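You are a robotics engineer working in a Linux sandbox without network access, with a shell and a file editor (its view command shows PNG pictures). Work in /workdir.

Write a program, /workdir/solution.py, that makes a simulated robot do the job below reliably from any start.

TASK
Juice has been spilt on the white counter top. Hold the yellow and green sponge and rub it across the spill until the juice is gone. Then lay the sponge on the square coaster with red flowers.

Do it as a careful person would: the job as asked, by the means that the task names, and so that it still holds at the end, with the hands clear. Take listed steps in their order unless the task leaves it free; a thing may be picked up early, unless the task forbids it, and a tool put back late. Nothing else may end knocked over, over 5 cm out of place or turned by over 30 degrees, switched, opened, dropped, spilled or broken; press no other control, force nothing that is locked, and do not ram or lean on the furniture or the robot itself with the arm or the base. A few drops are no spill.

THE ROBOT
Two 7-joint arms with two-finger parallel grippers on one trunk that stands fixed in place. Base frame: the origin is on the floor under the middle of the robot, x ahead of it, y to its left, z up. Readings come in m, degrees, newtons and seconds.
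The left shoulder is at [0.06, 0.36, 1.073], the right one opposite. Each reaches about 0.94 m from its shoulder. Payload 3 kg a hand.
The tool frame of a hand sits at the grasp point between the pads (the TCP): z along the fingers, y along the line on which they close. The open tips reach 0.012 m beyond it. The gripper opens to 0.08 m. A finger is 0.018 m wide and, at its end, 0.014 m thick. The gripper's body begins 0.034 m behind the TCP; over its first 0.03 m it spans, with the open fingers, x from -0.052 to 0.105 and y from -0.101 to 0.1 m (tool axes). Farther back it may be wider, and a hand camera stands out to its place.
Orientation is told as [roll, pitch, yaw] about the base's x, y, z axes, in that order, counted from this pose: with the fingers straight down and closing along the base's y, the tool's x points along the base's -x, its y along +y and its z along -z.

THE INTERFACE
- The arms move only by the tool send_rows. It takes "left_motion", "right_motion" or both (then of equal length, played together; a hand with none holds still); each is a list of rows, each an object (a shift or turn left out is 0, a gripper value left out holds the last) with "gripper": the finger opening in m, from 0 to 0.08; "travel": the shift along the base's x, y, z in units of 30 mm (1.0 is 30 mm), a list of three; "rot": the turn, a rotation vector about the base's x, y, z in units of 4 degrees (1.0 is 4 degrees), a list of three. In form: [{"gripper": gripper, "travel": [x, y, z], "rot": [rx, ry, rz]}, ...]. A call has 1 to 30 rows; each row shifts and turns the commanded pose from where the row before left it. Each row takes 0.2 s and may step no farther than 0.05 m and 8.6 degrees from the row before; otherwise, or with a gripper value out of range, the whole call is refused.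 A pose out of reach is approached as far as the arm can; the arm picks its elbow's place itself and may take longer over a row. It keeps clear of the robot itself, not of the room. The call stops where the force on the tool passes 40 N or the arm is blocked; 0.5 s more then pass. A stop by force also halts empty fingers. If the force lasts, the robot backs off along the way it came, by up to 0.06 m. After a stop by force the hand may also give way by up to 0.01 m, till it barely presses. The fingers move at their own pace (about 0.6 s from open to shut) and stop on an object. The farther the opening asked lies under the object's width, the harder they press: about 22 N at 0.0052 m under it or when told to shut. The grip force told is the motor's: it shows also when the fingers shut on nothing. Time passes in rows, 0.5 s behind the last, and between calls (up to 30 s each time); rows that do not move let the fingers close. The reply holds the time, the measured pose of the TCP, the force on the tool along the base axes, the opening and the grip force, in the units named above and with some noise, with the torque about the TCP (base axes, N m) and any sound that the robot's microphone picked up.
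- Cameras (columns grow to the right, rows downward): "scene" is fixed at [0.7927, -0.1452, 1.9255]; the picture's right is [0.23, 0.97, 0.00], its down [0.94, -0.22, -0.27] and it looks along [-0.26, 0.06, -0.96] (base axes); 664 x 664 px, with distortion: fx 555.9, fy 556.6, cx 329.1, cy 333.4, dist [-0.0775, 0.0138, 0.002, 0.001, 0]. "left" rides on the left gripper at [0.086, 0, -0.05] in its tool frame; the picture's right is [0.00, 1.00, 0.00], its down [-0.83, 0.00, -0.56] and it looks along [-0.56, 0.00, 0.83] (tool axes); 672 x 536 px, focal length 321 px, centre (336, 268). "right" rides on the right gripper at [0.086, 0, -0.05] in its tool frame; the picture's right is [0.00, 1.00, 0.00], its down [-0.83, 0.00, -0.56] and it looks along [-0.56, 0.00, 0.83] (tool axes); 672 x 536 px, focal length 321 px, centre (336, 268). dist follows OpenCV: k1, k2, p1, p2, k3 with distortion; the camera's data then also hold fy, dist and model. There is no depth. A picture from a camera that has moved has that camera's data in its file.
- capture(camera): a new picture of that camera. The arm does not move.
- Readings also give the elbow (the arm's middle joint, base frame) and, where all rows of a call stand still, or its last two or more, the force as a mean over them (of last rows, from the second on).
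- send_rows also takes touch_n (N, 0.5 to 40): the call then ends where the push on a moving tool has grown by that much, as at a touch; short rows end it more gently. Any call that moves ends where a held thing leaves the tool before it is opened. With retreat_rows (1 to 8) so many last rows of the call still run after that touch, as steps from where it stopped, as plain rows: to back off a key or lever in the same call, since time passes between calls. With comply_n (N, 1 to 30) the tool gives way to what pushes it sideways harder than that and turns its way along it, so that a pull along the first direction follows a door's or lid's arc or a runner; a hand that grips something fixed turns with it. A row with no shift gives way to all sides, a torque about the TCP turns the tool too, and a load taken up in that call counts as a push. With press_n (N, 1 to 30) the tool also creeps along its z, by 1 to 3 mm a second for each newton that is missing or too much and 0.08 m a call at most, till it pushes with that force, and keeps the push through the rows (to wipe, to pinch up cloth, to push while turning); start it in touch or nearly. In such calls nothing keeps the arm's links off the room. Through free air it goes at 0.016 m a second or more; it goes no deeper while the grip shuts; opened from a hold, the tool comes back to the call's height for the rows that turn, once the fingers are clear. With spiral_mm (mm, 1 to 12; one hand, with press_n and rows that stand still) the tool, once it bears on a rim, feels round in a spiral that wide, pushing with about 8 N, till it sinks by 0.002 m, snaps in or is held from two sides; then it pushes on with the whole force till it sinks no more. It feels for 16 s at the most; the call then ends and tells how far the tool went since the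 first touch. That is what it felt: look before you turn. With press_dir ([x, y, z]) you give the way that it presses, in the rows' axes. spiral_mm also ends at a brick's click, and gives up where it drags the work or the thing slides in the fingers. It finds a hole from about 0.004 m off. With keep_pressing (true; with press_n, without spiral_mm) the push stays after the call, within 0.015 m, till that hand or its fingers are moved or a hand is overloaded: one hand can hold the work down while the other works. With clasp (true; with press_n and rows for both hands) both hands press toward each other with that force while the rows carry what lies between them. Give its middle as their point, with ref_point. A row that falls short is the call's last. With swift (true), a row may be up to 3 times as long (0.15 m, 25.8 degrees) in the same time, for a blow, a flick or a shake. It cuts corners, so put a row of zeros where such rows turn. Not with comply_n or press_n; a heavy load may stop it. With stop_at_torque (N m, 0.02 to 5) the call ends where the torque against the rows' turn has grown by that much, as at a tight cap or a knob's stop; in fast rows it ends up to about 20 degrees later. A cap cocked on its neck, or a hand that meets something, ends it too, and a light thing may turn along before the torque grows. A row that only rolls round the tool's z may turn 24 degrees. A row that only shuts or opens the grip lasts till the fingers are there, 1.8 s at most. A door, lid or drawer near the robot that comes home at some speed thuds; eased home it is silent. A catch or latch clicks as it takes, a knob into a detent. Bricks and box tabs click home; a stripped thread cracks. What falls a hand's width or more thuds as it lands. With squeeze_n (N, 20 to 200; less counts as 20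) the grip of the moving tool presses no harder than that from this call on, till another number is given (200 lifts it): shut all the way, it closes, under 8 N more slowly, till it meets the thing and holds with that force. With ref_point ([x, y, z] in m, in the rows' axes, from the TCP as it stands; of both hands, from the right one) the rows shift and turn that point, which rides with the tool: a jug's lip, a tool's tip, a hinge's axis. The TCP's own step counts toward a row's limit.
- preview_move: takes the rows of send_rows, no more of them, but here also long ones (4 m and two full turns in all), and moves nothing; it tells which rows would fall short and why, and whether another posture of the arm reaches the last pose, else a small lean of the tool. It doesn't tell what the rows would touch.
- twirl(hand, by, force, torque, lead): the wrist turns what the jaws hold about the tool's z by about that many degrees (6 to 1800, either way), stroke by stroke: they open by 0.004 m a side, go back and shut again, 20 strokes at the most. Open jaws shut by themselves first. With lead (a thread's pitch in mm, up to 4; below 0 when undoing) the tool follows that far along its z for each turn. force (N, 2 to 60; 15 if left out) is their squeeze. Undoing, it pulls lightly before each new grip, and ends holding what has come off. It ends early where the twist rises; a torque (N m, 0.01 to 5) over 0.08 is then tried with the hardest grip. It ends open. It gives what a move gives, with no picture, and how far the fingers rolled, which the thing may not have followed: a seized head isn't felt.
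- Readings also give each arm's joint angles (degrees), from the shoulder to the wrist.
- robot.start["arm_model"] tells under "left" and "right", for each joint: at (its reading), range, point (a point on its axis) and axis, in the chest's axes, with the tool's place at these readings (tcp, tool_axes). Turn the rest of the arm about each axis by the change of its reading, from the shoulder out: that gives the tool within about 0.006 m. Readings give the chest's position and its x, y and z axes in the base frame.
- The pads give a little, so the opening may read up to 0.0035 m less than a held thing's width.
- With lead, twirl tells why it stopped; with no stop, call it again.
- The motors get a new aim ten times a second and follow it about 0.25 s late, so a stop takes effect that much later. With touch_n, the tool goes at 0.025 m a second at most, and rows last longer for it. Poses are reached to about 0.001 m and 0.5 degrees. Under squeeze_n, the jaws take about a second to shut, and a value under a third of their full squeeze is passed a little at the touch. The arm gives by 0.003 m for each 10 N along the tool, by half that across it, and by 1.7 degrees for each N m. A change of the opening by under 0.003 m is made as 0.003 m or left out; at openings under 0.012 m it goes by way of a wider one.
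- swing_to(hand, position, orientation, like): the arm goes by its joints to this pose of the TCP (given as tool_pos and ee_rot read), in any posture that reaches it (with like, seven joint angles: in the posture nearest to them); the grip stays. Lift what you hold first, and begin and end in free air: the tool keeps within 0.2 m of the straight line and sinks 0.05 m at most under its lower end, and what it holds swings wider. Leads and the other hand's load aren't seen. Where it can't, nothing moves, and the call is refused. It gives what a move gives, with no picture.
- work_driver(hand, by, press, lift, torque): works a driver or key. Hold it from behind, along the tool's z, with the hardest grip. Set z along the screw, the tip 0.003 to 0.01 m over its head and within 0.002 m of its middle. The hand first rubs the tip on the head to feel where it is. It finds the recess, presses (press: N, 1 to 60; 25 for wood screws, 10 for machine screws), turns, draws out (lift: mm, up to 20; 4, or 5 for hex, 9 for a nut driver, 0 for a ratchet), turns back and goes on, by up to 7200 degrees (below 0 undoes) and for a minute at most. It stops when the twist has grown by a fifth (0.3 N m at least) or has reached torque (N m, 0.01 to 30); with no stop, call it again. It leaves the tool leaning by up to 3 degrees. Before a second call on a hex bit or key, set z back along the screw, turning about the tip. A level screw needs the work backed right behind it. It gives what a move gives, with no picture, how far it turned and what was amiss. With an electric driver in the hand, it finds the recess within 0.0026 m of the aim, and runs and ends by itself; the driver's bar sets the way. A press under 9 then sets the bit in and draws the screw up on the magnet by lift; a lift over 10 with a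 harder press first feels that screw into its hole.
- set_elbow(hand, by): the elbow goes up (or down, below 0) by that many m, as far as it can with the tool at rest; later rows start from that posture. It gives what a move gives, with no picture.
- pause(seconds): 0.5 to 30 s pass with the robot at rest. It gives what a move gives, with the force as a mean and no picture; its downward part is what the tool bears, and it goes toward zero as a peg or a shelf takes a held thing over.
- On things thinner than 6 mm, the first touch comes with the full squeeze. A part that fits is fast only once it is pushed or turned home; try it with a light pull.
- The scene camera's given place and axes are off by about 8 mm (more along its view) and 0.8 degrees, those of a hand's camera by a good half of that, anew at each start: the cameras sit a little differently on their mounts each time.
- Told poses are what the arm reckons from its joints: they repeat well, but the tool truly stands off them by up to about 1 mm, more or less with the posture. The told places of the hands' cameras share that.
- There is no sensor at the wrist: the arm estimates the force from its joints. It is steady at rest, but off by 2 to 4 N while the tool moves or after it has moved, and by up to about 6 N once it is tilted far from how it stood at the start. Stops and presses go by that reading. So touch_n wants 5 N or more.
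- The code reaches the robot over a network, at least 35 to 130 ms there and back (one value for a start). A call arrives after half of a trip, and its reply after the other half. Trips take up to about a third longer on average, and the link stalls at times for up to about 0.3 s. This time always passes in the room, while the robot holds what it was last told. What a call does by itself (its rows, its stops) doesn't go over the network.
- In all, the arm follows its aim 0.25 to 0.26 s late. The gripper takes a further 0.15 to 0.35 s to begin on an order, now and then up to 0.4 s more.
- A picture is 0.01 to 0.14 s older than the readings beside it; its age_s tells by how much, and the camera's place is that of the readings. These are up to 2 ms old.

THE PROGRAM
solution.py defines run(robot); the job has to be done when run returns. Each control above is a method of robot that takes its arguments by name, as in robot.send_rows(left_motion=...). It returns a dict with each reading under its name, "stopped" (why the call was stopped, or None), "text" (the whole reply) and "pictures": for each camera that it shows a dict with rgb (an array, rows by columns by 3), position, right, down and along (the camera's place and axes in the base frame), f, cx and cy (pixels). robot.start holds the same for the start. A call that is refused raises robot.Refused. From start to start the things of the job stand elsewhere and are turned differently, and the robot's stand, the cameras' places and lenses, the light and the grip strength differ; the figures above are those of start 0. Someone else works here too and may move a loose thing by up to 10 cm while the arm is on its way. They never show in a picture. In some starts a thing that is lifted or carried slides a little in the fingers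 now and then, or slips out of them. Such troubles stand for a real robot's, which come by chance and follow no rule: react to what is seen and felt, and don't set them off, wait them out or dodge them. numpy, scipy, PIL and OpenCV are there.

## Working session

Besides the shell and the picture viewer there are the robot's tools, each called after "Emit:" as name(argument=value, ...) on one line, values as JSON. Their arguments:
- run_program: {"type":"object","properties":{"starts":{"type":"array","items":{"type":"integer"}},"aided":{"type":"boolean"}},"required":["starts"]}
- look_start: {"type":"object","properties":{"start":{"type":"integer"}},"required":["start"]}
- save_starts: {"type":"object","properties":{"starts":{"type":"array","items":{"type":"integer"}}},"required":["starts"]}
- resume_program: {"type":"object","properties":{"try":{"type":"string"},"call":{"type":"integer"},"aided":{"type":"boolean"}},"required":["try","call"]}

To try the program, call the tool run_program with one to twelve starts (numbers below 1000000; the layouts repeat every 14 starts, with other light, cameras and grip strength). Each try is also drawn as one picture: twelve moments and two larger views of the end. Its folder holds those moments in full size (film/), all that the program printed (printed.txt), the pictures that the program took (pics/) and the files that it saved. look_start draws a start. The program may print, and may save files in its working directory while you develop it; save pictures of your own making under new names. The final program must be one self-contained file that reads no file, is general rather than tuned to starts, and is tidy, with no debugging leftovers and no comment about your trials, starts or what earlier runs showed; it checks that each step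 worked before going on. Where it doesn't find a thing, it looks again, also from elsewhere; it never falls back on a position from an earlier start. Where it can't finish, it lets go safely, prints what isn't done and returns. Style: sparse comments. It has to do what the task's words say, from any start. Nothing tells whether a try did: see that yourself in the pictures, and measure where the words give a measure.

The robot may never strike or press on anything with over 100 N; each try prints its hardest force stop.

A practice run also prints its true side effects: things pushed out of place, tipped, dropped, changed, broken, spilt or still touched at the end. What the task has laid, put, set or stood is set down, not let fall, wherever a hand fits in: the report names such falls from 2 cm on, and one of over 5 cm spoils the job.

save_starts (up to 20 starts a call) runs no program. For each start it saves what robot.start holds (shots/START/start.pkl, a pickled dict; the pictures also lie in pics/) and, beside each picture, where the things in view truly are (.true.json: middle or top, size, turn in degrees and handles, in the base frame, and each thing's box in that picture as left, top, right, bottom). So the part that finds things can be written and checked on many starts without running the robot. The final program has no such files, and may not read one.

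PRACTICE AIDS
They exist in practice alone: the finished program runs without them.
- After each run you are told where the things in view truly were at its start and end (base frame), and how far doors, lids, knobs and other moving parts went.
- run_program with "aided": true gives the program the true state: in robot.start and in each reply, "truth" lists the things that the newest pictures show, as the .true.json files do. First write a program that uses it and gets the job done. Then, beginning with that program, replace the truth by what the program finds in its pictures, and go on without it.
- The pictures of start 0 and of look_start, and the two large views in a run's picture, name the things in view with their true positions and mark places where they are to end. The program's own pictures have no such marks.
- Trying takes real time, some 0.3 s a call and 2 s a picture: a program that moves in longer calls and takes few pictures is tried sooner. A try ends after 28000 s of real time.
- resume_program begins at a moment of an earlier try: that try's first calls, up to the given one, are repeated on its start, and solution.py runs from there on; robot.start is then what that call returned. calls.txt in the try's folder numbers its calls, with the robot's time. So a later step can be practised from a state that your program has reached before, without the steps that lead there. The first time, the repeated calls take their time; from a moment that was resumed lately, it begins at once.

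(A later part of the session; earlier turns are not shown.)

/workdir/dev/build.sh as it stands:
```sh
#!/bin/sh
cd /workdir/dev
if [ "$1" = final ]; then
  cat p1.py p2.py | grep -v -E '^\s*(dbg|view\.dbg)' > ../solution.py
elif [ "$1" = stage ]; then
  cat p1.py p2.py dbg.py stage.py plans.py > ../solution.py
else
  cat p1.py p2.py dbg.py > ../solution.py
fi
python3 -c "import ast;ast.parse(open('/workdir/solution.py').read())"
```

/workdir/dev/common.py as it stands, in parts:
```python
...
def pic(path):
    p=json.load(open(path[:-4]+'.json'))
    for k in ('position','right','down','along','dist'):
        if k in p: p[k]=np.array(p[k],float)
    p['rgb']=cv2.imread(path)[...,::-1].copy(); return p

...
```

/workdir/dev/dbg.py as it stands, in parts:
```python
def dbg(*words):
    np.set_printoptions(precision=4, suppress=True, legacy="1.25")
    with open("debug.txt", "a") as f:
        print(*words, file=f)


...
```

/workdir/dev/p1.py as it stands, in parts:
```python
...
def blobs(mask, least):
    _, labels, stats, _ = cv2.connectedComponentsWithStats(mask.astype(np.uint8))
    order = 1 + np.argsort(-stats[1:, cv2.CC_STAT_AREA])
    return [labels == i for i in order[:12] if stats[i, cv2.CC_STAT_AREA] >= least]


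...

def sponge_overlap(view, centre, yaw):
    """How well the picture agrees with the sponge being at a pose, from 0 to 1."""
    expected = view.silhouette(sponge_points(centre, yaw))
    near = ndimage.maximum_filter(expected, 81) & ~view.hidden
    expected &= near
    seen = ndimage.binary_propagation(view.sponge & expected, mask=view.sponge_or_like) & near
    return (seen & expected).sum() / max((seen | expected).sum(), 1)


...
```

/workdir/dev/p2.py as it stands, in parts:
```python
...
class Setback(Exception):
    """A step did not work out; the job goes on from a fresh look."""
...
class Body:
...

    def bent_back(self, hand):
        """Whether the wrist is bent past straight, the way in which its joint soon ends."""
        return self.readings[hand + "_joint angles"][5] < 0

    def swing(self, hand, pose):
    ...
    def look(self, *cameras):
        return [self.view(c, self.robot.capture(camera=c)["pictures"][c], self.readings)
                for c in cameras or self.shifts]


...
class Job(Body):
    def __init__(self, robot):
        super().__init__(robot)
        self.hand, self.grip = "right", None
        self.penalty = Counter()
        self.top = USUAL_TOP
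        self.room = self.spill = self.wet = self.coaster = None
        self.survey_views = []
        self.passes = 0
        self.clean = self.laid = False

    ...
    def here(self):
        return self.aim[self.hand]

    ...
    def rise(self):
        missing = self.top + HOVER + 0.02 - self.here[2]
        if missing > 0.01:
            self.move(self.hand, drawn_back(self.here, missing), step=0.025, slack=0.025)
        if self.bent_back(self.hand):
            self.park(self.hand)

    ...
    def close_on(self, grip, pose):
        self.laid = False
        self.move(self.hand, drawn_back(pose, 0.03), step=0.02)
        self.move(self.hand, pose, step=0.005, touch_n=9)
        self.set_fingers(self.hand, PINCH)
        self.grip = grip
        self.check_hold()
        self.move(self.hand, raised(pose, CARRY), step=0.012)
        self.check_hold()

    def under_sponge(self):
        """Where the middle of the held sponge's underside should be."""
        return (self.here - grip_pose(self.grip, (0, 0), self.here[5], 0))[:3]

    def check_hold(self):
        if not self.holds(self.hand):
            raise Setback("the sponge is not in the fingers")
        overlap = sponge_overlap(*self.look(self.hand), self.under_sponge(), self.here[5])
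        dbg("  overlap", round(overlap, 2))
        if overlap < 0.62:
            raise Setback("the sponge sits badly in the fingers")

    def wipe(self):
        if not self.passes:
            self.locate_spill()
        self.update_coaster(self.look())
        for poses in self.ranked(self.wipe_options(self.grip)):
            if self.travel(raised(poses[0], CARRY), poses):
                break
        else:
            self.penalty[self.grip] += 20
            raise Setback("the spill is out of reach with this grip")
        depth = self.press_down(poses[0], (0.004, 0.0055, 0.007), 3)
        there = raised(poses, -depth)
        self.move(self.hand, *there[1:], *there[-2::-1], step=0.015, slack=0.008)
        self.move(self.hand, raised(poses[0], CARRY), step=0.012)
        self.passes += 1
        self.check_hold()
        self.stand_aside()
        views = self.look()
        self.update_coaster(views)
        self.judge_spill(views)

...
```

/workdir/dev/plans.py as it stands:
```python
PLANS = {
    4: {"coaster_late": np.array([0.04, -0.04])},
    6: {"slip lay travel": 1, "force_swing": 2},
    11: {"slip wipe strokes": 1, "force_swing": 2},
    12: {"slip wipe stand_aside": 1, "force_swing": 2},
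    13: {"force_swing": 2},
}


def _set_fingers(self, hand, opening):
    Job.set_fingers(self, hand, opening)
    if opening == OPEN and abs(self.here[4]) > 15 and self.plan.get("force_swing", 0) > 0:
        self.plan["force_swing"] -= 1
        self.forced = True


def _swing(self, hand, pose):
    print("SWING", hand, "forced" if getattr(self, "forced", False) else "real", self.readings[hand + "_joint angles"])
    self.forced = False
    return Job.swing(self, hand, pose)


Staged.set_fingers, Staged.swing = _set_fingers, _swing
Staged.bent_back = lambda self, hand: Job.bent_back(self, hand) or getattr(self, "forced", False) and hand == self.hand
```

View /tmp/m.png

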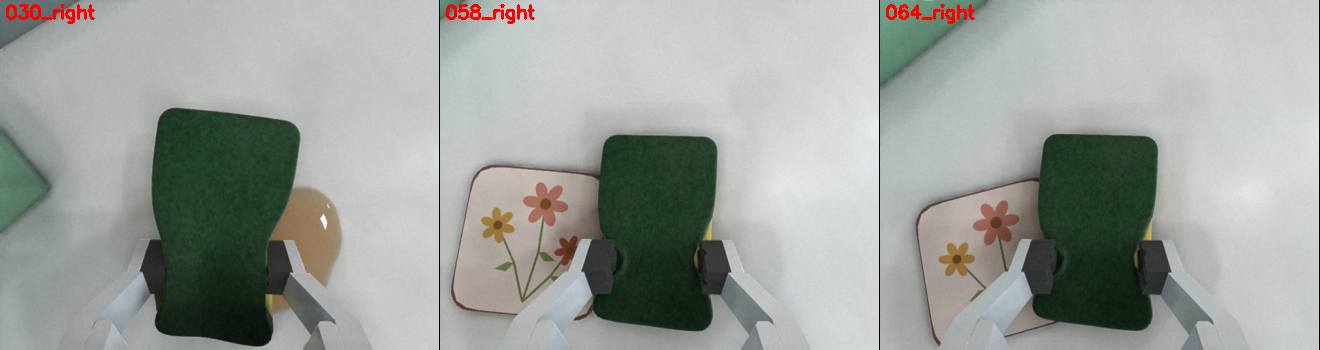

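```bash
cd /workdir/dev; cat > t16.py <<'EOF'
import sys,glob,os
from common import *
from p1 import *
from multiprocessing import Pool
class V(View):
    def _robot_mask(self,r): return np.zeros(self.size[::-1],bool)
def one(run):
    fs=sorted(glob.glob(f'{run}/pics/*_right.png')+glob.glob(f'{run}/pics/*_left.png'),key=lambda f:int(os.path.basename(f).split('_')[0]))
    out=[]
    for f in fs:
        p=pic(f)
        if p['position'][2]>1.09: continue
        v=V('right',p,None)
        m=ndimage.binary_propagation(v.sponge,mask=v.sponge_or_like); b=blobs(m,20000)
        if not b: continue
        b=b[0]
        if not b[400,336]: continue
        gap=(v.light[395:440,150:200]<0.45).mean()
        out.append((int(b.sum()),gap))
    return run,out
with Pool(6) as P:
    for run,out in P.map(one,sorted(sum((glob.glob(f'/workdir/runs/{n}_*') for n in sys.argv[1:]),[]))):
        a=np.array([x for x,g in out if g<0.5],float)
        if len(a): print(run.split('/')[-1],int(a[0]),(a/a[0]).round(2).tolist())
EOF
python3 t16.py 017 018 019 020 024
```

```text
017_start1401 48099 [1.0, 0.98, 0.98, 0.99, 0.96, 0.94, 0.94, 0.97, 0.97, 0.98, 0.97]
017_start1404 71563 [1.0, 0.94, 0.94, 0.94, 0.94, 0.94, 0.94, 0.93, 0.94, 0.94, 0.94]
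017_start1406 55953 [1.0, 0.92, 0.92, 0.92, 0.92, 0.91, 0.91, 0.92, 0.91, 0.92, 0.92]
017_start1411 70108 [1.0, 0.93, 0.92, 0.92, 0.92, 0.91, 0.91, 0.91, 0.91, 0.91, 0.91]
017_start1412 59588 [1.0, 0.93, 0.93, 0.93, 0.92, 0.92, 0.92, 0.92, 0.92, 0.92, 0.92]
017_start1413 67318 [1.0, 0.96, 0.95, 0.95, 0.96, 0.95]
018_start2802 78751 [1.0, 0.99, 1.0, 1.0, 0.99, 1.0, 0.99, 1.0, 1.0, 1.0, 1.0]
018_start2803 74274 [1.0, 0.99, 0.99, 1.0, 0.99, 0.98, 0.99, 0.99, 0.99, 1.0, 1.0]
018_start2805 53601 [1.0, 1.0, 1.0, 1.01, 0.99, 1.01, 1.0, 0.99, 1.0]
018_start2807 64059 [1.0, 1.0, 1.0, 0.99, 0.99, 0.99, 0.99, 0.99, 1.0, 1.0]
018_start2808 76230 [1.0, 1.0, 1.0, 1.01, 1.0, 1.0, 1.0, 1.0, 1.0, 1.0, 0.99]
018_start2809 45159 [1.0, 0.99, 0.99, 0.97, 0.95, 0.96, 0.96, 0.96, 0.96, 0.96, 0.97]
018_start2810 73201 [1.0, 0.95, 0.94, 0.94, 0.94, 0.94, 0.94, 0.93, 0.94]
019_start16180 67033 [1.0, 0.94, 0.94, 0.94, 0.94, 0.94, 0.94, 0.94, 0.93]
019_start173205 35709 [1.0, 1.82, 1.69, 1.68, 1.68, 1.68, 1.67, 1.67, 1.67, 1.67, 1.67, 1.67]
019_start223606 76059 [1.0, 0.94, 0.94, 0.94, 0.94, 0.93, 0.93, 0.93, 0.93, 0.94, 0.94]
019_start27182 76990 [1.0, 1.0, 1.0, 1.0, 1.0, 1.0, 0.99, 1.0, 0.99, 1.0, 0.99]
019_start299792 81518 [1.0, 0.95, 0.95, 0.94, 0.93, 0.94, 0.94, 0.93, 0.94]
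019_start31415 73358 [1.0, 0.91, 0.91, 0.91, 0.91, 0.91]
019_start57721 55133 [1.0, 1.03, 1.02, 1.03, 0.99, 1.01, 1.0, 1.0, 1.14, 1.09, 1.09, 1.09, 1.08, 1.09]
019_start602214 77897 [1.0, 0.94, 0.94, 0.94, 0.94, 0.93, 0.93, 0.93, 0.93]
019_start66260 55086 [1.0, 0.92, 0.93, 0.94, 0.94, 0.92, 0.93, 0.92, 0.93, 0.93, 0.93]
019_start98066 74306 [1.0, 0.93, 0.93, 0.92, 0.93, 0.92, 0.92, 0.92, 0.92]
020_start14 47256 [1.0, 1.01, 1.01, 0.98, 0.93, 1.02, 1.02, 1.0, 1.0, 0.99, 0.96]
020_start20 71409 [1.0, 0.94, 0.94, 0.94, 0.94, 0.93, 0.93, 0.93, 0.93, 0.93, 0.93]
020_start25 66532 [1.0, 0.92, 0.92, 0.92, 0.92, 0.91, 0.91, 0.91, 0.91, 0.91, 0.91]
020_start29 67018 [1.0, 0.97, 0.97, 0.97, 0.97, 0.97, 0.97, 0.97, 0.97, 0.97, 0.97]
020_start32 69695 [1.0, 0.92, 0.92, 0.92, 0.92, 0.92, 0.92, 0.91, 0.92]
020_start34 72251 [1.0, 0.92, 0.91, 0.9, 0.9, 0.9, 0.91, 0.91, 0.91, 0.91, 0.91]
020_start36 80765 [1.0]
020_start37 49617 [1.0, 0.98, 0.99, 0.96, 0.96, 0.96, 0.96, 0.96, 0.95, 0.96, 0.97]
020_start41 58961 [1.0, 1.05, 1.01, 0.96, 1.19, 1.15, 1.15, 1.14, 1.15, 1.15]
020_start8 67192 [1.0, 0.99, 0.99, 1.0, 0.97, 0.98, 0.98, 0.96, 0.97, 0.95, 0.96]
020_start9 53675 [1.0, 0.99, 0.99, 0.95, 0.94, 0.96, 0.96, 0.96, 0.97, 0.97, 0.98]
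024_start1412 57517 [1.0, 0.93, 0.93, 0.93, 0.92, 1.03, 1.02, 1.02, 1.02, 1.02, 1.02, 1.02, 1.02, 1.02, 1.1, 1.1]
024_start20 72602 [1.0, 0.94, 0.94, 0.94, 0.94, 0.93, 0.93, 1.07, 1.07, 1.07, 1.07]
024_start25 71320 [1.0, 0.92, 0.92, 0.92, 0.71, 0.68, 0.67, 0.66, 0.66, 0.66, 0.66, 0.66, 0.66, 1.03, 1.01, 1.02, 1.02]
024_start32 69065 [1.0, 0.95, 0.94, 0.94, 0.94, 0.94, 0.93, 0.93, 0.93, 0.93, 1.1, 1.09, 1.09, 1.09]
024_start41 59520 [1.0, 1.04, 0.97, 1.22, 1.17, 1.17, 1.17, 1.17, 1.17, 1.17]
```

```bash
cd /workdir/dev; python3 - <<'EOF'
s=open('p1.py').read()
old='''def sponge_overlap(view, centre, yaw):
    """How well the picture agrees with the sponge being at a pose, from 0 to 1."""
'''
new='''def sponge_match(view, centre, yaw):
    """How well the picture agrees with the sponge being at a pose (0 to 1), and its size in pixels."""
'''
assert old in s; s=s.replace(old,new)
old="    return (seen & expected).sum() / max((seen | expected).sum(), 1)\n"
assert old in s; s=s.replace(old,"    return (seen & expected).sum() / max((seen | expected).sum(), 1), seen.sum()\n")
open('p1.py','w').write(s)
s=open('p2.py').read()
i=s.index("        overlap = sponge_overlap("); j=s.index("    def wipe(self)")
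print(s[i:j])
s=s[:i]+'''        overlap, size = sponge_match(*self.look(self.hand), self.under_sponge(), self.here[5])
        self.held_size = self.held_size or size
        dbg("  overlap", round(overlap, 2), "size", round(size / max(self.held_size, 1), 2))
        # A sponge that has slid down the fingers looks smaller, and would drag things along.
        if overlap < 0.62 or size < 0.82 * self.held_size:
            raise Setback("the sponge sits badly in the fingers")

'''+s[j:]
old='''        self.grip = grip
        self.check_hold()
'''
assert old in s; s=s.replace(old,'''        self.grip, self.held_size = grip, None
        self.check_hold()
''')
old='''        self.hand, self.grip = "right", None
'''
assert old in s; s=s.replace(old,'''        self.hand, self.grip, self.held_size = "right", None, None
''')
open('p2.py','w').write(s)
s=open('plans.py').read()
s='''PLANS = {
    11: {"slip wipe strokes": 1},
    4: {"slip wipe strokes": 1},
    0: {"slip wipe strokes": 1},
    10: {"slip wipe strokes": 1},
    9: {"slip wipe strokes": 1},
}
'''+s[s.index("\n\ndef _set_fingers"):]
open('plans.py','w').write(s)
EOF
grep -n sponge_overlap *.py | grep -v _v; sh build.sh stage
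```

```text
        overlap = sponge_overlap(*self.look(self.hand), self.under_sponge(), self.here[5])
        dbg("  overlap", round(overlap, 2))
        if overlap < 0.62:
            raise Setback("the sponge sits badly in the fingers")
```

Emit:
run_program(starts=[25,32,28,24,37], aided=true)

```text
start 25: the program ran to its end; ended at 128 s after 109 calls; force stops 0; side effects: none; picture: runs/025_start25/film.png
truly, at the start (base frame, m): sponge middle [0.902, -0.303, 0.926]; floral coaster middle [0.503, 0.071, 0.912], turned -85.0 degrees; tape end middle [0.589, 0.277, 1.016], its own corners [[0.627, 0.265, 1.032], [0.566, 0.31, 1.003], [0.551, 0.29, 1.003], [0.612, 0.245, 1.032]], 100% lying open; tape hub middle [0.639, 0.24, 0.989], turned 54.0 degrees; tape roll middle [0.639, 0.24, 0.988], turned 54.0 degrees; gumball machine lid middle [0.688, 0.369, 1.107], turned -123.0 degrees; gumball middle [0.697, 0.328, 1.028], turned -45.0 degrees; gumball middle [0.667, 0.34, 1.022], turned -45.0 degrees; gumball middle [0.681, 0.333, 1.021], turned -45.0 degrees; tape dispenser middle [0.633, 0.244, 0.961], turned -36.0 degrees; gumball middle [0.657, 0.351, 1.021], turned -45.0 degrees; gumball middle [0.695, 0.344, 1.031], turned -45.0 degrees; gumball middle [0.71, 0.336, 1.027], turned -45.0 degrees; gumball middle [0.699, 0.338, 1.017], turned -45.0 degrees; gumball middle [0.672, 0.349, 1.011], turned -45.0 degrees; first stirring spring middle [0.688, 0.355, 1.024], turned to -0.0 degrees (shut 0.0, open 100.0)
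truly, at the end (base frame, m): sponge middle [0.506, 0.069, 0.931]; floral coaster middle [0.503, 0.071, 0.912], turned -85.0 degrees; gumball machine lid middle [0.688, 0.369, 1.107], turned -123.0 degrees; tape end middle [0.589, 0.277, 1.016], its own corners [[0.627, 0.265, 1.032], [0.566, 0.31, 1.003], [0.551, 0.29, 1.003], [0.612, 0.245, 1.032]], 100% lying open; gumball middle [0.652, 0.384, 1.026], turned -45.0 degrees; gumball middle [0.661, 0.396, 1.025], turned -45.0 degrees; gumball middle [0.671, 0.392, 1.035], turned -45.0 degrees; gumball middle [0.656, 0.371, 1.02], turned -45.0 degrees
truly, parts that move: first stirring spring turns from 0 (shut) to 100 (open) degrees: -0 at the start, -0 to -0 on the way, -0 at the end; top left unit drawer slides from 0 (shut) to 475 (open) mm: 0 at the start, 0 to 0 on the way, 0 at the end; tear bar turns from 0 (shut) to 35 (open) degrees: -0.4 at the start, -0.4 to -0.4 on the way, -0.4 at the end; second left unit drawer slides from 0 (shut) to 475 (open) mm: 0 at the start, 0 to 0 on the way, 0 at the end
STAGE slip wipe strokes 1
Setback: the sponge sits badly in the fingers
Done. unused: {}

start 32: the program ran to its end; ended at 138 s after 106 calls; force stops 0; side effects: none; picture: runs/025_start32/film.png
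truly, at the start (base frame, m): sponge middle [0.942, -0.206, 0.926]; floral coaster middle [0.537, 0.06, 0.912], turned -130.0 degrees; tape end middle [0.66, 0.348, 1.016], its own corners [[0.697, 0.336, 1.032], [0.636, 0.381, 1.003], [0.621, 0.361, 1.003], [0.682, 0.316, 1.032]], 100% lying open; tape hub middle [0.709, 0.311, 0.989], turned 54.0 degrees; tape roll middle [0.709, 0.311, 0.988], turned 54.0 degrees; tape dispenser middle [0.704, 0.315, 0.961], turned -36.0 degrees; gumball machine lid middle [0.759, 0.44, 1.107], turned -123.0 degrees; gumball middle [0.738, 0.411, 1.022], turned -45.0 degrees; gumball middle [0.751, 0.404, 1.021], turned -45.0 degrees; gumball middle [0.728, 0.422, 1.021], turned -45.0 degrees; gumball middle [0.767, 0.399, 1.028], turned -45.0 degrees; gumball middle [0.766, 0.415, 1.031], turned -45.0 degrees; gumball middle [0.743, 0.42, 1.011], turned -45.0 degrees; gumball middle [0.769, 0.409, 1.017], turned -45.0 degrees; gumball middle [0.734, 0.432, 1.011], turned -45.0 degrees; gumball middle [0.727, 0.442, 1.02], turned -45.0 degrees
truly, at the end (base frame, m): sponge middle [0.536, 0.064, 0.931]; floral coaster middle [0.537, 0.06, 0.912], turned -130.0 degrees
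truly, parts that move: top left unit drawer slides from 0 (shut) to 475 (open) mm: 0 at the start, 0 to 0 on the way, 0 at the end; tear bar turns from 0 (shut) to 35 (open) degrees: -0.5 at the start, -0.5 to -0.5 on the way, -0.5 at the end
STAGE slip wipe strokes 1
Setback: the sponge sits badly in the fingers
SWING right real [50.8, -14.1, -14.0, 122.0, -164.7, -17.6, -22.0]
Done. unused: {}

start 28: the program ran to its end; ended at 130 s after 107 calls; force stops 0; side effects: none; picture: runs/025_start28/film.png
truly, at the start (base frame, m): sponge middle [0.839, -0.344, 0.926]; floral coaster middle [0.46, 0.136, 0.912], turned 33.0 degrees; tape end middle [0.624, 0.383, 1.016], its own corners [[0.662, 0.371, 1.032], [0.601, 0.416, 1.003], [0.586, 0.396, 1.003], [0.647, 0.351, 1.032]], 100% lying open; tape hub middle [0.674, 0.346, 0.989], turned 54.0 degrees; tape roll middle [0.674, 0.346, 0.988], turned 54.0 degrees; tape dispenser middle [0.668, 0.35, 0.961], turned -36.0 degrees; gumball middle [0.702, 0.446, 1.022], turned -45.0 degrees; gumball middle [0.716, 0.439, 1.021], turned -45.0 degrees; gumball middle [0.732, 0.434, 1.028], turned -45.0 degrees; gumball machine lid middle [0.724, 0.475, 1.107], turned -123.0 degrees; gumball middle [0.693, 0.457, 1.021], turned -45.0 degrees; gumball middle [0.73, 0.45, 1.031], turned -45.0 degrees; gumball middle [0.708, 0.455, 1.011], turned -45.0 degrees; gumball middle [0.734, 0.444, 1.017], turned -45.0 degrees; gumball middle [0.746, 0.442, 1.027], turned -45.0 degrees; gumball middle [0.698, 0.467, 1.011], turned -45.0 degrees
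truly, at the end (base frame, m): sponge middle [0.458, 0.139, 0.931]; floral coaster middle [0.46, 0.136, 0.912], turned 33.0 degrees; tape end middle [0.624, 0.383, 1.016], its own corners [[0.662, 0.371, 1.032], [0.601, 0.416, 1.003], [0.586, 0.396, 1.003], [0.647, 0.351, 1.032]], 100% lying open; gumball machine lid middle [0.724, 0.475, 1.107], turned -123.0 degrees
truly, parts that move: top left unit drawer slides from 0 (shut) to 475 (open) mm: 0 at the start, 0 to 0 on the way, 0 at the end; second left unit drawer slides from 0 (shut) to 475 (open) mm: 0 at the start, 0 to 0 on the way, 0 at the end; tear bar turns from 0 (shut) to 35 (open) degrees: -0.4 at the start, -0.4 to -0.4 on the way, -0.4 at the end; first stirring spring turns from 0 (shut) to 100 (open) degrees: -0 at the start, -0 to -0 on the way, -0 at the end
STAGE slip wipe strokes 1
Setback: the sponge sits badly in the fingers
Done. unused: {}

start 24: the program ran to its end; ended at 131 s after 105 calls; force stops 0; side effects: none; picture: runs/025_start24/film.png
truly, at the start (base frame, m): sponge middle [0.857, 0.023, 0.926]; floral coaster middle [0.517, 0.025, 0.912], turned 127.0 degrees; tape end middle [0.624, 0.312, 1.016], its own corners [[0.662, 0.3, 1.032], [0.601, 0.345, 1.003], [0.586, 0.325, 1.003], [0.647, 0.28, 1.032]], 100% lying open; tape hub middle [0.674, 0.276, 0.989], turned 54.0 degrees; tape roll middle [0.674, 0.276, 0.988], turned 54.0 degrees; tape dispenser middle [0.668, 0.28, 0.961], turned -36.0 degrees; gumball machine lid middle [0.724, 0.404, 1.107], turned -123.0 degrees; gumball middle [0.702, 0.375, 1.022], turned -45.0 degrees; gumball middle [0.693, 0.386, 1.021], turned -45.0 degrees; gumball middle [0.716, 0.369, 1.021],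 turned -45.0 degrees; gumball middle [0.732, 0.364, 1.028], turned -45.0 degrees; gumball middle [0.73, 0.379, 1.031], turned -45.0 degrees; gumball middle [0.708, 0.385, 1.011], turned -45.0 degrees; gumball middle [0.692, 0.407, 1.02], turned -45.0 degrees; gumball middle [0.698, 0.396, 1.011], turned -45.0 degrees; gumball middle [0.703, 0.408, 1.029], turned -45.0 degrees
truly, at the end (base frame, m): sponge middle [0.517, 0.027, 0.931]; floral coaster middle [0.517, 0.026, 0.912], turned 127.0 degrees; gumball machine lid middle [0.724, 0.404, 1.107], turned -123.0 degrees; tape end middle [0.624, 0.312, 1.016], its own corners [[0.662, 0.3, 1.032], [0.601, 0.345, 1.003], [0.586, 0.325, 1.003], [0.647, 0.28, 1.032]], 100% lying open
truly, parts that move: tear bar turns from 0 (shut) to 35 (open) degrees: -0.4 at the start, -0.4 to -0.4 on the way, -0.4 at the end; first stirring spring turns from 0 (shut) to 100 (open) degrees: -0 at the start, -0 to -0 on the way, -0 at the end
STAGE slip wipe strokes 1
SWING right real [164.1, 21.1, -112.2, 147.3, 57.2, 0.6, -209.1]
Setback: the sponge lies 0.016 m off the coaster's middle
Done. unused: {}

start 37: the program ran to its end; ended at 126 s after 106 calls; force stops 0; side effects: none; picture: runs/025_start37/film.png
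truly, at the start (base frame, m): sponge middle [0.589, 0.022, 0.926]; floral coaster middle [0.452, 0.241, 0.912], turned 34.0 degrees; tape end middle [0.624, 0.383, 1.016], its own corners [[0.662, 0.371, 1.032], [0.601, 0.416, 1.003], [0.586, 0.396, 1.003], [0.647, 0.351, 1.032]], 100% lying open; tape hub middle [0.674, 0.347, 0.989], turned 54.0 degrees; tape roll middle [0.674, 0.347, 0.988], turned 54.0 degrees; gumball machine lid middle [0.724, 0.475, 1.107], turned -123.0 degrees; gumball middle [0.693, 0.457, 1.021], turned -45.0 degrees; gumball middle [0.702, 0.446, 1.022], turned -45.0 degrees; gumball middle [0.691, 0.478, 1.02], turned -45.0 degrees; gumball middle [0.703, 0.479, 1.029], turned -45.0 degrees; tape dispenser middle [0.668, 0.351, 0.961], turned -36.0 degrees; gumball middle [0.716, 0.44, 1.021], turned -45.0 degrees; gumball middle [0.698, 0.467, 1.011], turned -45.0 degrees; gumball middle [0.732, 0.435, 1.028], turned -45.0 degrees; gumball middle [0.71, 0.475, 1.016], turned -45.0 degrees; gumball middle [0.73, 0.45, 1.031], turned -45.0 degrees
truly, at the end (base frame, m): sponge middle [0.45, 0.242, 0.931]; floral coaster middle [0.452, 0.241, 0.912], turned 34.0 degrees; tape end middle [0.624, 0.383, 1.016], its own corners [[0.662, 0.371, 1.032], [0.601, 0.416, 1.003], [0.586, 0.396, 1.003], [0.647, 0.351, 1.032]], 100% lying open; gumball machine lid middle [0.724, 0.475, 1.107], turned -123.0 degrees
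truly, parts that move: tear bar turns from 0 (shut) to 35 (open) degrees: -0.4 at the start, -0.4 to -0.4 on the way, -0.4 at the end; gumball machine crank turns from 0 (shut) to 360 (open) degrees: -0 at the start, -0 to -0 on the way, -0 at the end
STAGE slip wipe strokes 1
Setback: the sponge sits badly in the fingers
Done. unused: {}
```

```bash
cd /workdir; cp dev/final_v1.py solution.py; grep -h "overlap" runs/025_start*/debug.txt | awk '{printf "%s/%s ",$2,$4}'; echo; grep -E "^ +[0-9.]+ (right|left)|overlap|SWING|STAGE|route" runs/025_start24/debug.txt | cut -c1-190 | awk 'NR>6' | head -48
```

```text
0.96/1.0 0.91/0.96 0.93/0.95 0.73/0.95 0.73/0.94 0.73/0.94 0.95/1.0 0.95/0.99 0.95/0.99 0.88/1.0 0.84/0.93 0.81/0.92 0.7/0.74 0.87/1.0 0.86/0.92 0.85/0.91 0.84/0.92 0.84/0.91 0.85/0.91 0.84/0.91 0.9/1.0 0.84/1.07 0.85/1.07 0.55/1.0 0.84/1.0 0.81/1.05 0.81/1.07 0.8/1.05 0.85/1.09 0.84/1.1 0.79/1.09 0.94/1.0 0.9/0.95 0.91/0.94 0.7/0.71 0.95/1.0 0.89/0.93 0.88/0.93 0.89/0.94 0.89/0.93 0.88/0.93 0.95/1.0 0.87/1.03 0.81/1.07 0.54/0.99 0.89/1.0 0.86/1.02 0.82/1.05 0.86/1.03 0.87/1.06 0.85/1.05 0.86/1.07 
    25.6 right [0.8379, 0.016, 0.9306] [-0.3, 41.1, -155.9] F [0.7, 0.0, 0.1] g 0.0801 0.1 q [26.3, 54.1, -0.8, 72.5, -1.7, 12.4, -176.6] 
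    26.8 right [0.838, 0.0165, 0.9317] [0.1, 40.8, -155.7] F [0.3, 1.4, 0.3] g 0.0382 8.1 q [26.6, 54.0, -1.1, 72.3, -1.8, 12.9, -176.4] stopped in row 2 (right hand): the held thing left th
    28.3 right [0.8379, 0.0165, 0.932] [0.1, 40.8, -155.7] F [0.5, 1.5, -0.4] g 0.04 7.7 q [26.5, 54.0, -1.1, 72.4, -1.8, 12.9, -176.4] 
  overlap 0.96 size 1.0
    29.8 right [0.8365, 0.0144, 0.9597] [0.0, 40.7, -155.7] F [1.3, 1.7, -0.5] g 0.04 6.7 q [26.1, 50.8, -0.6, 73.7, -2.4, 14.8, -176.3] 
  overlap 0.91 size 0.96
  route 0 [3. 6. 6.]
    34.7 right [0.7091, 0.0632, 0.9606] [-0.1, 41.3, -160.1] F [1.9, -0.6, -0.4] g 0.04 6.7 q [50.3, 36.9, -19.7, 101.1, -5.5, 4.0, -156.0] 
  overlap 0.93 size 0.95
    36.2 right [0.7088, 0.0636, 0.9386] [-0.1, 41.2, -160.0] F [1.4, 1.6, 1.2] g 0.04 6.6 q [49.9, 39.2, -19.4, 100.7, -5.8, 2.1, -155.2] 
    37.5 right [0.7087, 0.0636, 0.9387] [-0.1, 41.2, -160.0] F [1.3, 1.6, 1.1] g 0.04 7.2 q [49.9, 39.2, -19.4, 100.7, -5.8, 2.1, -155.2] 
    39.4 right [0.7087, 0.064, 0.93] [0.3, 41.0, -159.9] F [2.0, 2.0, 1.6] g 0.0421 6.3 q [50.1, 40.3, -19.7, 100.4, -6.1, 1.9, -154.6] 
    40.7 right [0.7087, 0.0641, 0.93] [0.3, 40.9, -159.9] F [2.1, 1.9, 1.7] g 0.0408 7.0 q [50.1, 40.3, -19.7, 100.4, -6.1, 1.9, -154.6] 
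    41.5 right [0.7086, 0.0641, 0.9296] [0.3, 41.0, -159.9] F [1.9, 2.3, 2.4] g 0.0408 7.7 q [50.2, 40.3, -19.7, 100.4, -6.1, 1.7, -154.6] 
    42.8 right [0.7086, 0.0642, 0.9296] [0.3, 41.0, -159.9] F [1.9, 2.3, 2.5] g 0.0408 7.4 q [50.2, 40.3, -19.7, 100.4, -6.1, 1.7, -154.5] 
    43.7 right [0.7085, 0.0644, 0.9289] [0.3, 41.1, -159.9] F [1.6, 1.6, 3.9] g 0.0408 6.9 q [50.2, 40.5, -19.8, 100.3, -6.1, 1.6, -154.5] 
    45.1 right [0.7085, 0.0644, 0.9288] [0.3, 41.1, -159.9] F [1.5, 1.8, 3.8] g 0.0408 7.5 q [50.2, 40.5, -19.8, 100.3, -6.1, 1.6, -154.5] 
STAGE slip wipe strokes 1
    49.0 right [0.6895, 0.0563, 0.9254] [0.2, 41.1, -160.0] F [1.3, -0.2, -0.2] g 0.0749 0.1 q [53.4, 38.4, -22.3, 105.7, -4.8, -1.1, -154.6] 
    50.3 right [0.6837, 0.0691, 0.9255] [0.2, 41.2, -160.0] F [-0.2, 1.4, -0.8] g 0.0749 0.1 q [55.3, 39.0, -23.3, 104.9, -4.8, -0.5, -153.2] 
    52.8 right [0.6842, 0.0696, 0.9472] [0.2, 41.2, -159.9] F [1.3, 1.1, 4.3] g 0.0408 3.6 q [55.4, 36.5, -23.4, 105.1, -5.7, 1.6, -153.3] 
    54.2 right [0.6842, 0.0696, 0.9472] [0.2, 41.2, -159.9] F [1.6, 1.2, 4.3] g 0.0408 3.6 q [55.4, 36.5, -23.4, 105.1, -5.7, 1.6, -153.3] 
    60.9 right [0.7369, -0.0124, 0.928] [-0.5, 41.0, -160.5] F [-0.2, -0.8, 3.3] g 0.0413 5.3 q [35.7, 37.3, -10.5, 104.3, -9.3, -1.7, -160.7] 
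    62.7 right [0.7103, 0.0624, 0.927] [-0.3, 41.0, -160.5] F [1.1, -2.0, 4.5] g 0.0413 5.1 q [49.5, 40.6, -19.1, 100.2, -5.7, 1.4, -154.9] 
    64.0 right [0.7088, 0.0643, 0.9597] [-0.3, 40.8, -160.2] F [2.2, 0.9, -1.4] g 0.0408 4.9 q [49.2, 36.8, -18.6, 100.6, -6.9, 4.7, -155.1] 
  overlap 0.73 size 0.95
  route 0 [3. 6. 6.]
    66.2 right [0.5822, -0.0604, 0.9593] [-0.4, 41.0, -160.3] F [1.0, 1.7, -2.3] g 0.0408 4.2 q [70.5, 16.8, -42.6, 139.3, -13.2, -12.6, -152.7] 
  overlap 0.73 size 0.94
  route 0 [3. 6. 6.]
    70.6 right [0.502, 0.0163, 0.9598] [-0.3, 40.9, -150.5] F [1.7, 1.2, -1.3] g 0.0408 4.3 q [90.7, 15.5, -51.3, 143.5, -9.9, -13.7, -154.3] 
  overlap 0.73 size 0.94
    74.8 right [0.5017, 0.0167, 0.96] [-0.4, 40.9, -150.5] F [1.1, 1.1, -0.9] g 0.0408 4.2 q [90.5, 15.4, -51.1, 143.5, -10.1, -13.7, -154.3] 
    75.8 right [0.5013, 0.017, 0.9477] [-0.5, 41.0, -150.5] F [0.8, 0.1, -0.7] g 0.0411 4.3 q [87.4, 17.2, -48.1, 143.4, -10.9, -15.6, -152.8] 
    77.3 right [0.5004, 0.0176, 0.9369] [-0.7, 41.1, -150.6] F [0.5, 1.0, 4.3] g 0.0411 5.5 q [84.9, 19.0, -45.7, 143.2, -11.7, -17.5, -151.5] 
    79.6 right [0.5008, 0.0173, 0.937] [-1.0, 41.2, -150.7] F [0.5, 2.1, 0.5] g 0.0801 0.0 q [84.5, 19.0, -45.4, 143.3, -12.0, -17.8, -151.3] 
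    81.3 right [0.4662, -0.0041, 1.0285] [0.1, 40.9, -149.9] F [-0.2, 2.0, -0.8] g 0.0801 0.0 q [161.4, 11.8, -118.4, 150.4, 1.7, -4.5, -165.7] 
    82.7 right [0.4538, -0.0092, 1.0611] [0.0, 44.1, -150.1] F [0.3, 0.8, -0.6] g 0.0801 0.1 q [164.1, 21.1, -112.2, 147.3, 57.2, 0.6, -209.1] 
SWING right [  0.3398  -0.4504   1.3303   0.1    -12.1     47.8   ] [19.5, -51.5, -22.3, 120.9, -8.9, 99.4, -46.1] None
    88.5 right [0.3404, -0.4499, 1.3302] [0.2, -12.1, 48.0] F [0.2, 1.0, 0.0] g 0.0801 0.1 q [19.6, -51.5, -22.3, 120.9, -8.9, 99.4, -46.2] 
  route 0 [3. 6. 6. 6. 6.]
    92.5 right [0.4955, 0.0017, 1.1003] [-0.2, 0.2, 45.2] F [0.8, 0.8, -0.1] g 0.0801 0.1 q [31.2, 2.1, 8.7, 111.6, -0.5, 66.6, -5.1] 
    97.0 right [0.495, 0.0027, 1.0993] [-0.2, 0.2, 45.2] F [-0.2, 1.5, -0.6] g 0.0801 0.0 q [31.2, 2.2, 8.8, 111.6, -0.6, 66.5, -4.9] 
  route 0 [3. 6. 6. 6. 6.]
    99.8 right [0.5332, 0.0328, 1.0343] [-0.1, 0.1, 23.1] F [-1.7, 1.0, -0.3] g 0.0801 0.1 q [32.5, 13.6, 7.8, 106.4, -2.2, 60.3, 18.0] 
    101.5 right [0.5322, 0.0336, 0.9725] [-0.1, 0.1, 23.8] F [-0.1, -0.6, 1.4] g 0.0801 0.0 q [32.5, 17.6, 7.8, 110.4, -3.0, 52.3, 18.0] 
    102.8 right [0.5321, 0.0334, 0.9629] [-0.1, 0.1, 23.8] F [1.4, 0.6, 0.4] g 0.0801 0.0 q [32.5, 18.3, 7.8, 110.9, -3.2, 51.2, 18.1] 
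    104.8 right [0.5327, 0.0335, 0.9322] [-0.1, 0.1, 23.8] F [-0.4, 1.7, -1.0] g 0.0801 0.0 q [32.6, 20.9, 7.6, 111.9, -3.7, 47.5, 18.5] 
```

View /workdir/runs/025_start24/film.png

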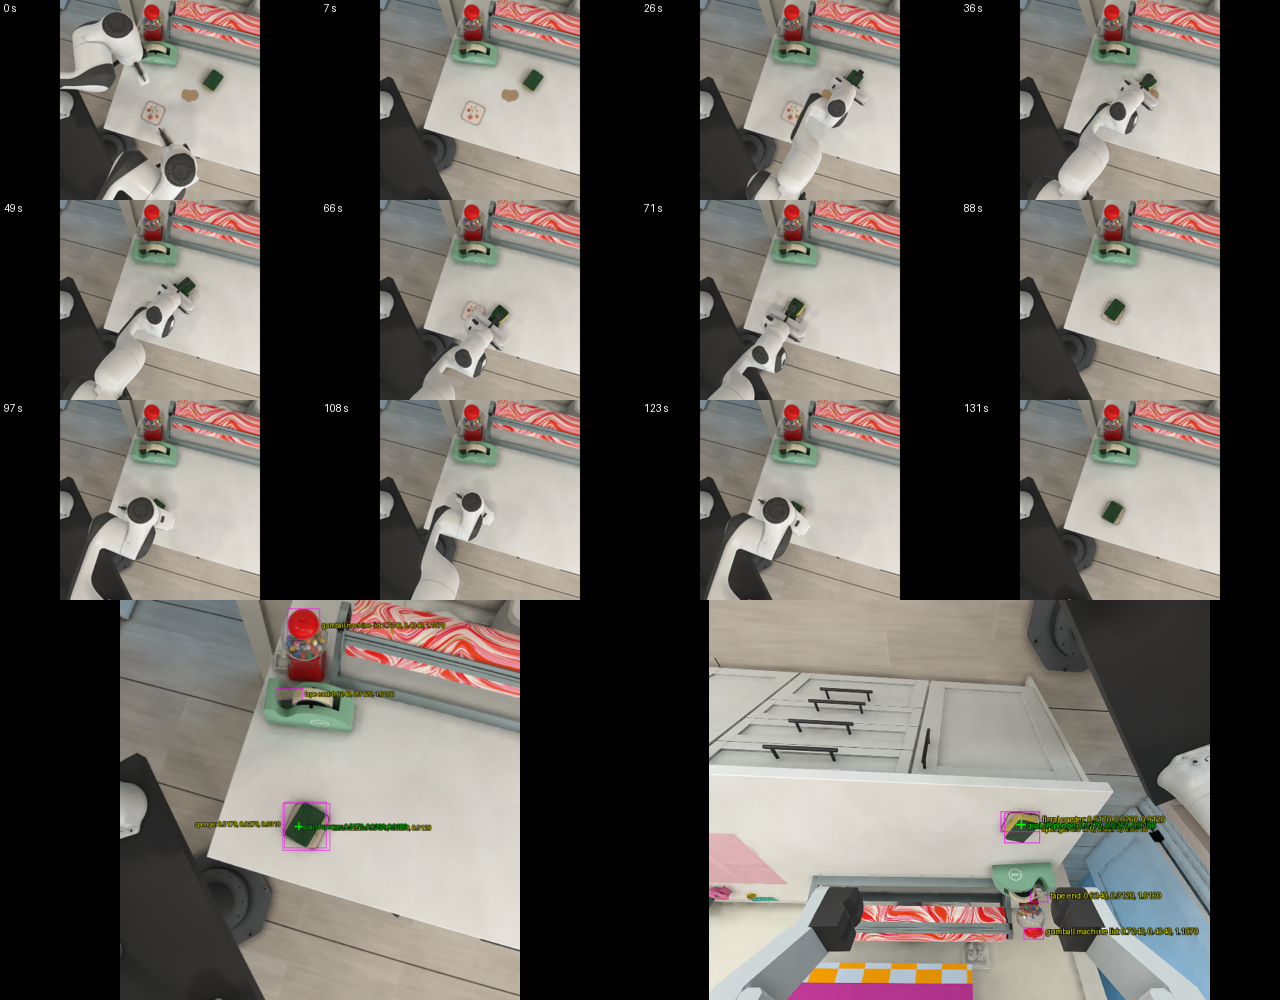

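```bash
cd /workdir; for r in 019_start16180 018_start2810 019_start602214 018_start2805; do echo $r; tail -13 runs/$r/calls.txt | awk '{printf "%s:%s:%s ",$1,$2,$4}'; echo; done; grep -E "^ +[0-9.]+ (right|left)|SWING" runs/025_start32/debug.txt | cut -c1-170 | tail -9
```

```text
019_start16180
48:57.6:send_rows 49:59.0:send_rows 50:60.8:send_rows 51:62.5:send_rows 52:62.6:preview_move 53:64.4:send_rows 54:64.5:capture 55:64.7:capture 56:66.0:preview_move 57:67.4:send_rows 58:67.5:capture 59:67.7:capture 60:73.1:send_rows 
018_start2810
48:57.6:send_rows 49:59.0:send_rows 50:60.9:send_rows 51:62.6:send_rows 52:62.7:preview_move 53:64.2:send_rows 54:64.2:capture 55:64.4:capture 56:66.4:preview_move 57:67.8:send_rows 58:67.8:capture 59:67.9:capture 60:73.3:send_rows 
019_start602214
50:59.6:send_rows 51:60.9:send_rows 52:62.9:send_rows 53:64.6:send_rows 54:64.7:preview_move 55:66.5:send_rows 56:66.6:capture 57:66.7:capture 58:68.4:preview_move 59:69.7:send_rows 60:69.8:capture 61:69.9:capture 62:75.2:send_rows 
018_start2805
48:57.6:send_rows 49:59.0:send_rows 50:60.7:send_rows 51:62.1:send_rows 52:62.2:preview_move 53:63.2:send_rows 54:63.3:capture 55:63.4:capture 56:64.8:preview_move 57:66.5:send_rows 58:66.6:capture 59:66.8:capture 60:71.6:send_rows 
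    111.5 right [0.5205, 0.0489, 0.9404] [0.1, 41.0, -135.0] F [-2.3, -0.3, 4.6] g 0.0418 6.9 q [17.2, 21.5, 15.3, 117.1, -116.3, -5.0, -77.5] 
    113.3 right [0.5207, 0.0489, 0.9392] [0.1, 41.0, -135.0] F [-2.4, -0.1, 2.2] g 0.0797 0.0 q [16.9, 21.7, 15.6, 117.0, -116.7, -4.9, -77.2] 
    115.8 right [0.4915, 0.0194, 1.0325] [0.1, 41.0, -135.0] F [-1.3, 0.7, 2.0] g 0.0797 0.0 q [76.1, 11.5, -47.0, 116.8, -129.8, -21.4, -54.3] 
    118.1 right [0.4489, -0.0231, 1.1714] [0.1, 55.2, -134.7] F [0.2, -1.4, 0.5] g 0.0797 0.0 q [50.8, -14.1, -14.0, 122.0, -164.7, -17.6, -22.0] 
SWING right [  0.3399  -0.4499   1.3294   0.1    -12.1     47.9   ] [20.0, -51.8, -22.4, 121.1, -9.2, 99.4, -45.8] None
    123.4 right [0.3402, -0.4501, 1.3294] [0.0, -12.0, 47.9] F [1.1, -0.3, 0.7] g 0.0797 0.1 q [20.0, -51.8, -22.4, 121.1, -9.3, 99.4, -45.8] 
    126.7 right [0.51, 0.0391, 1.1033] [0.0, 0.3, 45.0] F [-1.4, -1.0, 1.2] g 0.0797 0.0 q [31.9, 8.4, 10.3, 103.1, -1.7, 68.9, -2.3] 
    132.6 right [0.7091, 0.0647, 1.0993] [0.1, 25.0, 165.3] F [-0.9, -1.3, 0.8] g 0.0797 0.1 q [25.1, 34.8, 17.5, 71.1, -33.6, 63.4, -114.8] 
    138.0 right [0.3397, -0.4495, 1.3312] [-0.2, -12.0, 48.5] F [0.2, 0.4, -1.3] g 0.0797 0.0 q [-3.8, -46.2, -11.6, 121.1, 2.0, 98.5, -60.3] 
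```

```bash
cd /workdir/dev; python3 - <<'EOF'
s=open('p2.py').read()
old='''    def bent_back(self, hand):
        """Whether the wrist is bent past straight, the way in which its joint soon ends."""
        return self.readings[hand + "_joint angles"][5] < 0
'''
new='''    def flipped(self, hand):
        """Whether the wrist has rolled over and bends backward, where its joint soon ends."""
        roll, bend = self.readings[hand + "_joint angles"][4:6]
        return abs(roll) > 90 and bend < 0
'''
assert old in s; s=s.replace(old,new).replace("self.bent_back(","self.flipped(")
open('p2.py','w').write(s)
s=open('plans.py').read().replace("bent_back","flipped"); open('plans.py','w').write(s)
EOF
sh build.sh final; cd ..; diff dev/final_v1.py solution.py; grep -n -i -E "dbg|stage|debug|open\(|truth" solution.py; awk 'length>120' solution.py; md5sum solution.py; cp solution.py dev/final_v2.py; python3 -c "print([(s,s%14) for s in (46,7010,7011,7012,7013,7006,7001)])"
```

```text
6a7
> from contextlib import suppress
312,313c313,314
< def sponge_overlap(view, centre, yaw):
<     """How well the picture agrees with the sponge being at a pose, from 0 to 1."""
---
> def sponge_match(view, centre, yaw):
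>     """How well the picture agrees with the sponge being at a pose (0 to 1), and its size in pixels."""
318c319
<     return (seen & expected).sum() / max((seen | expected).sum(), 1)
---
>     return (seen & expected).sum() / max((seen | expected).sum(), 1), seen.sum()
626a628,642
>     def flipped(self, hand):
>         """Whether the wrist has rolled over and bends backward, where its joint soon ends."""
>         roll, bend = self.readings[hand + "_joint angles"][4:6]
>         return abs(roll) > 90 and bend < 0
> 
>     def swing(self, hand, pose):
>         """Go to a pose by the joints, if there is a way, into a posture like the first one."""
>         stopped = None
>         with suppress(self.robot.Refused):
>             self.readings = self.robot.swing_to(hand=hand, position=pose[:3].tolist(), orientation=pose[3:].tolist(),
>                                                 like=list(self.robot.start[hand + "_joint angles"]))
>             self.aim[hand], stopped = pose, self.readings["stopped"]
>         self.aim[hand] = self.pose(hand)
>         return stopped
> 
666c682
<         self.hand, self.grip = "right", None
---
>         self.hand, self.grip, self.held_size = "right", None, None
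709a726,727
>         if self.flipped(self.hand):
>             self.park(self.hand)
712,714c730,740
<         if np.abs(self.aim[hand] - parking(hand)).max() > 0.02:
<             rise = np.clip(parking(hand)[2] - 0.16 - self.aim[hand][2], 0.01, 0.15)
<             self.move(hand, drawn_back(self.aim[hand], rise), parking(hand), step=0.045, slack=0.01)
---
>         start, home = self.aim[hand], parking(hand)
>         if np.abs(start - home).max() < 0.02:
>             return
>         route = [drawn_back(start, np.clip(home[2] - 0.16 - start[2], 0.01, 0.15)), home]
>         if self.flipped(hand):
>             # Leaning further spares the wrist while the hand gains height for the swing.
>             above = route.pop(0)
>             above[4] = min(1.35 * above[4], 60)
>             if stopped := self.follow(hand, between([start, above], 0.03, 8))[0] or self.swing(hand, home):
>                 raise Impasse(stopped)
>         self.move(hand, *route, step=0.045, slack=0.01)
968c994
<         self.grip = grip
---
>         self.grip, self.held_size = grip, None
980,981c1006,1009
<         overlap = sponge_overlap(*self.look(self.hand), self.under_sponge(), self.here[5])
<         if overlap < 0.62:
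---
>         overlap, size = sponge_match(*self.look(self.hand), self.under_sponge(), self.here[5])
>         self.held_size = self.held_size or size
>         # A sponge that has slid down the fingers looks smaller, and would drag things along.
>         if overlap < 0.62 or size < 0.82 * self.held_size:
0694793398807e5e4807edac55271991  solution.py
[(46, 4), (7010, 10), (7011, 11), (7012, 12), (7013, 13), (7006, 6), (7001, 1)]
```

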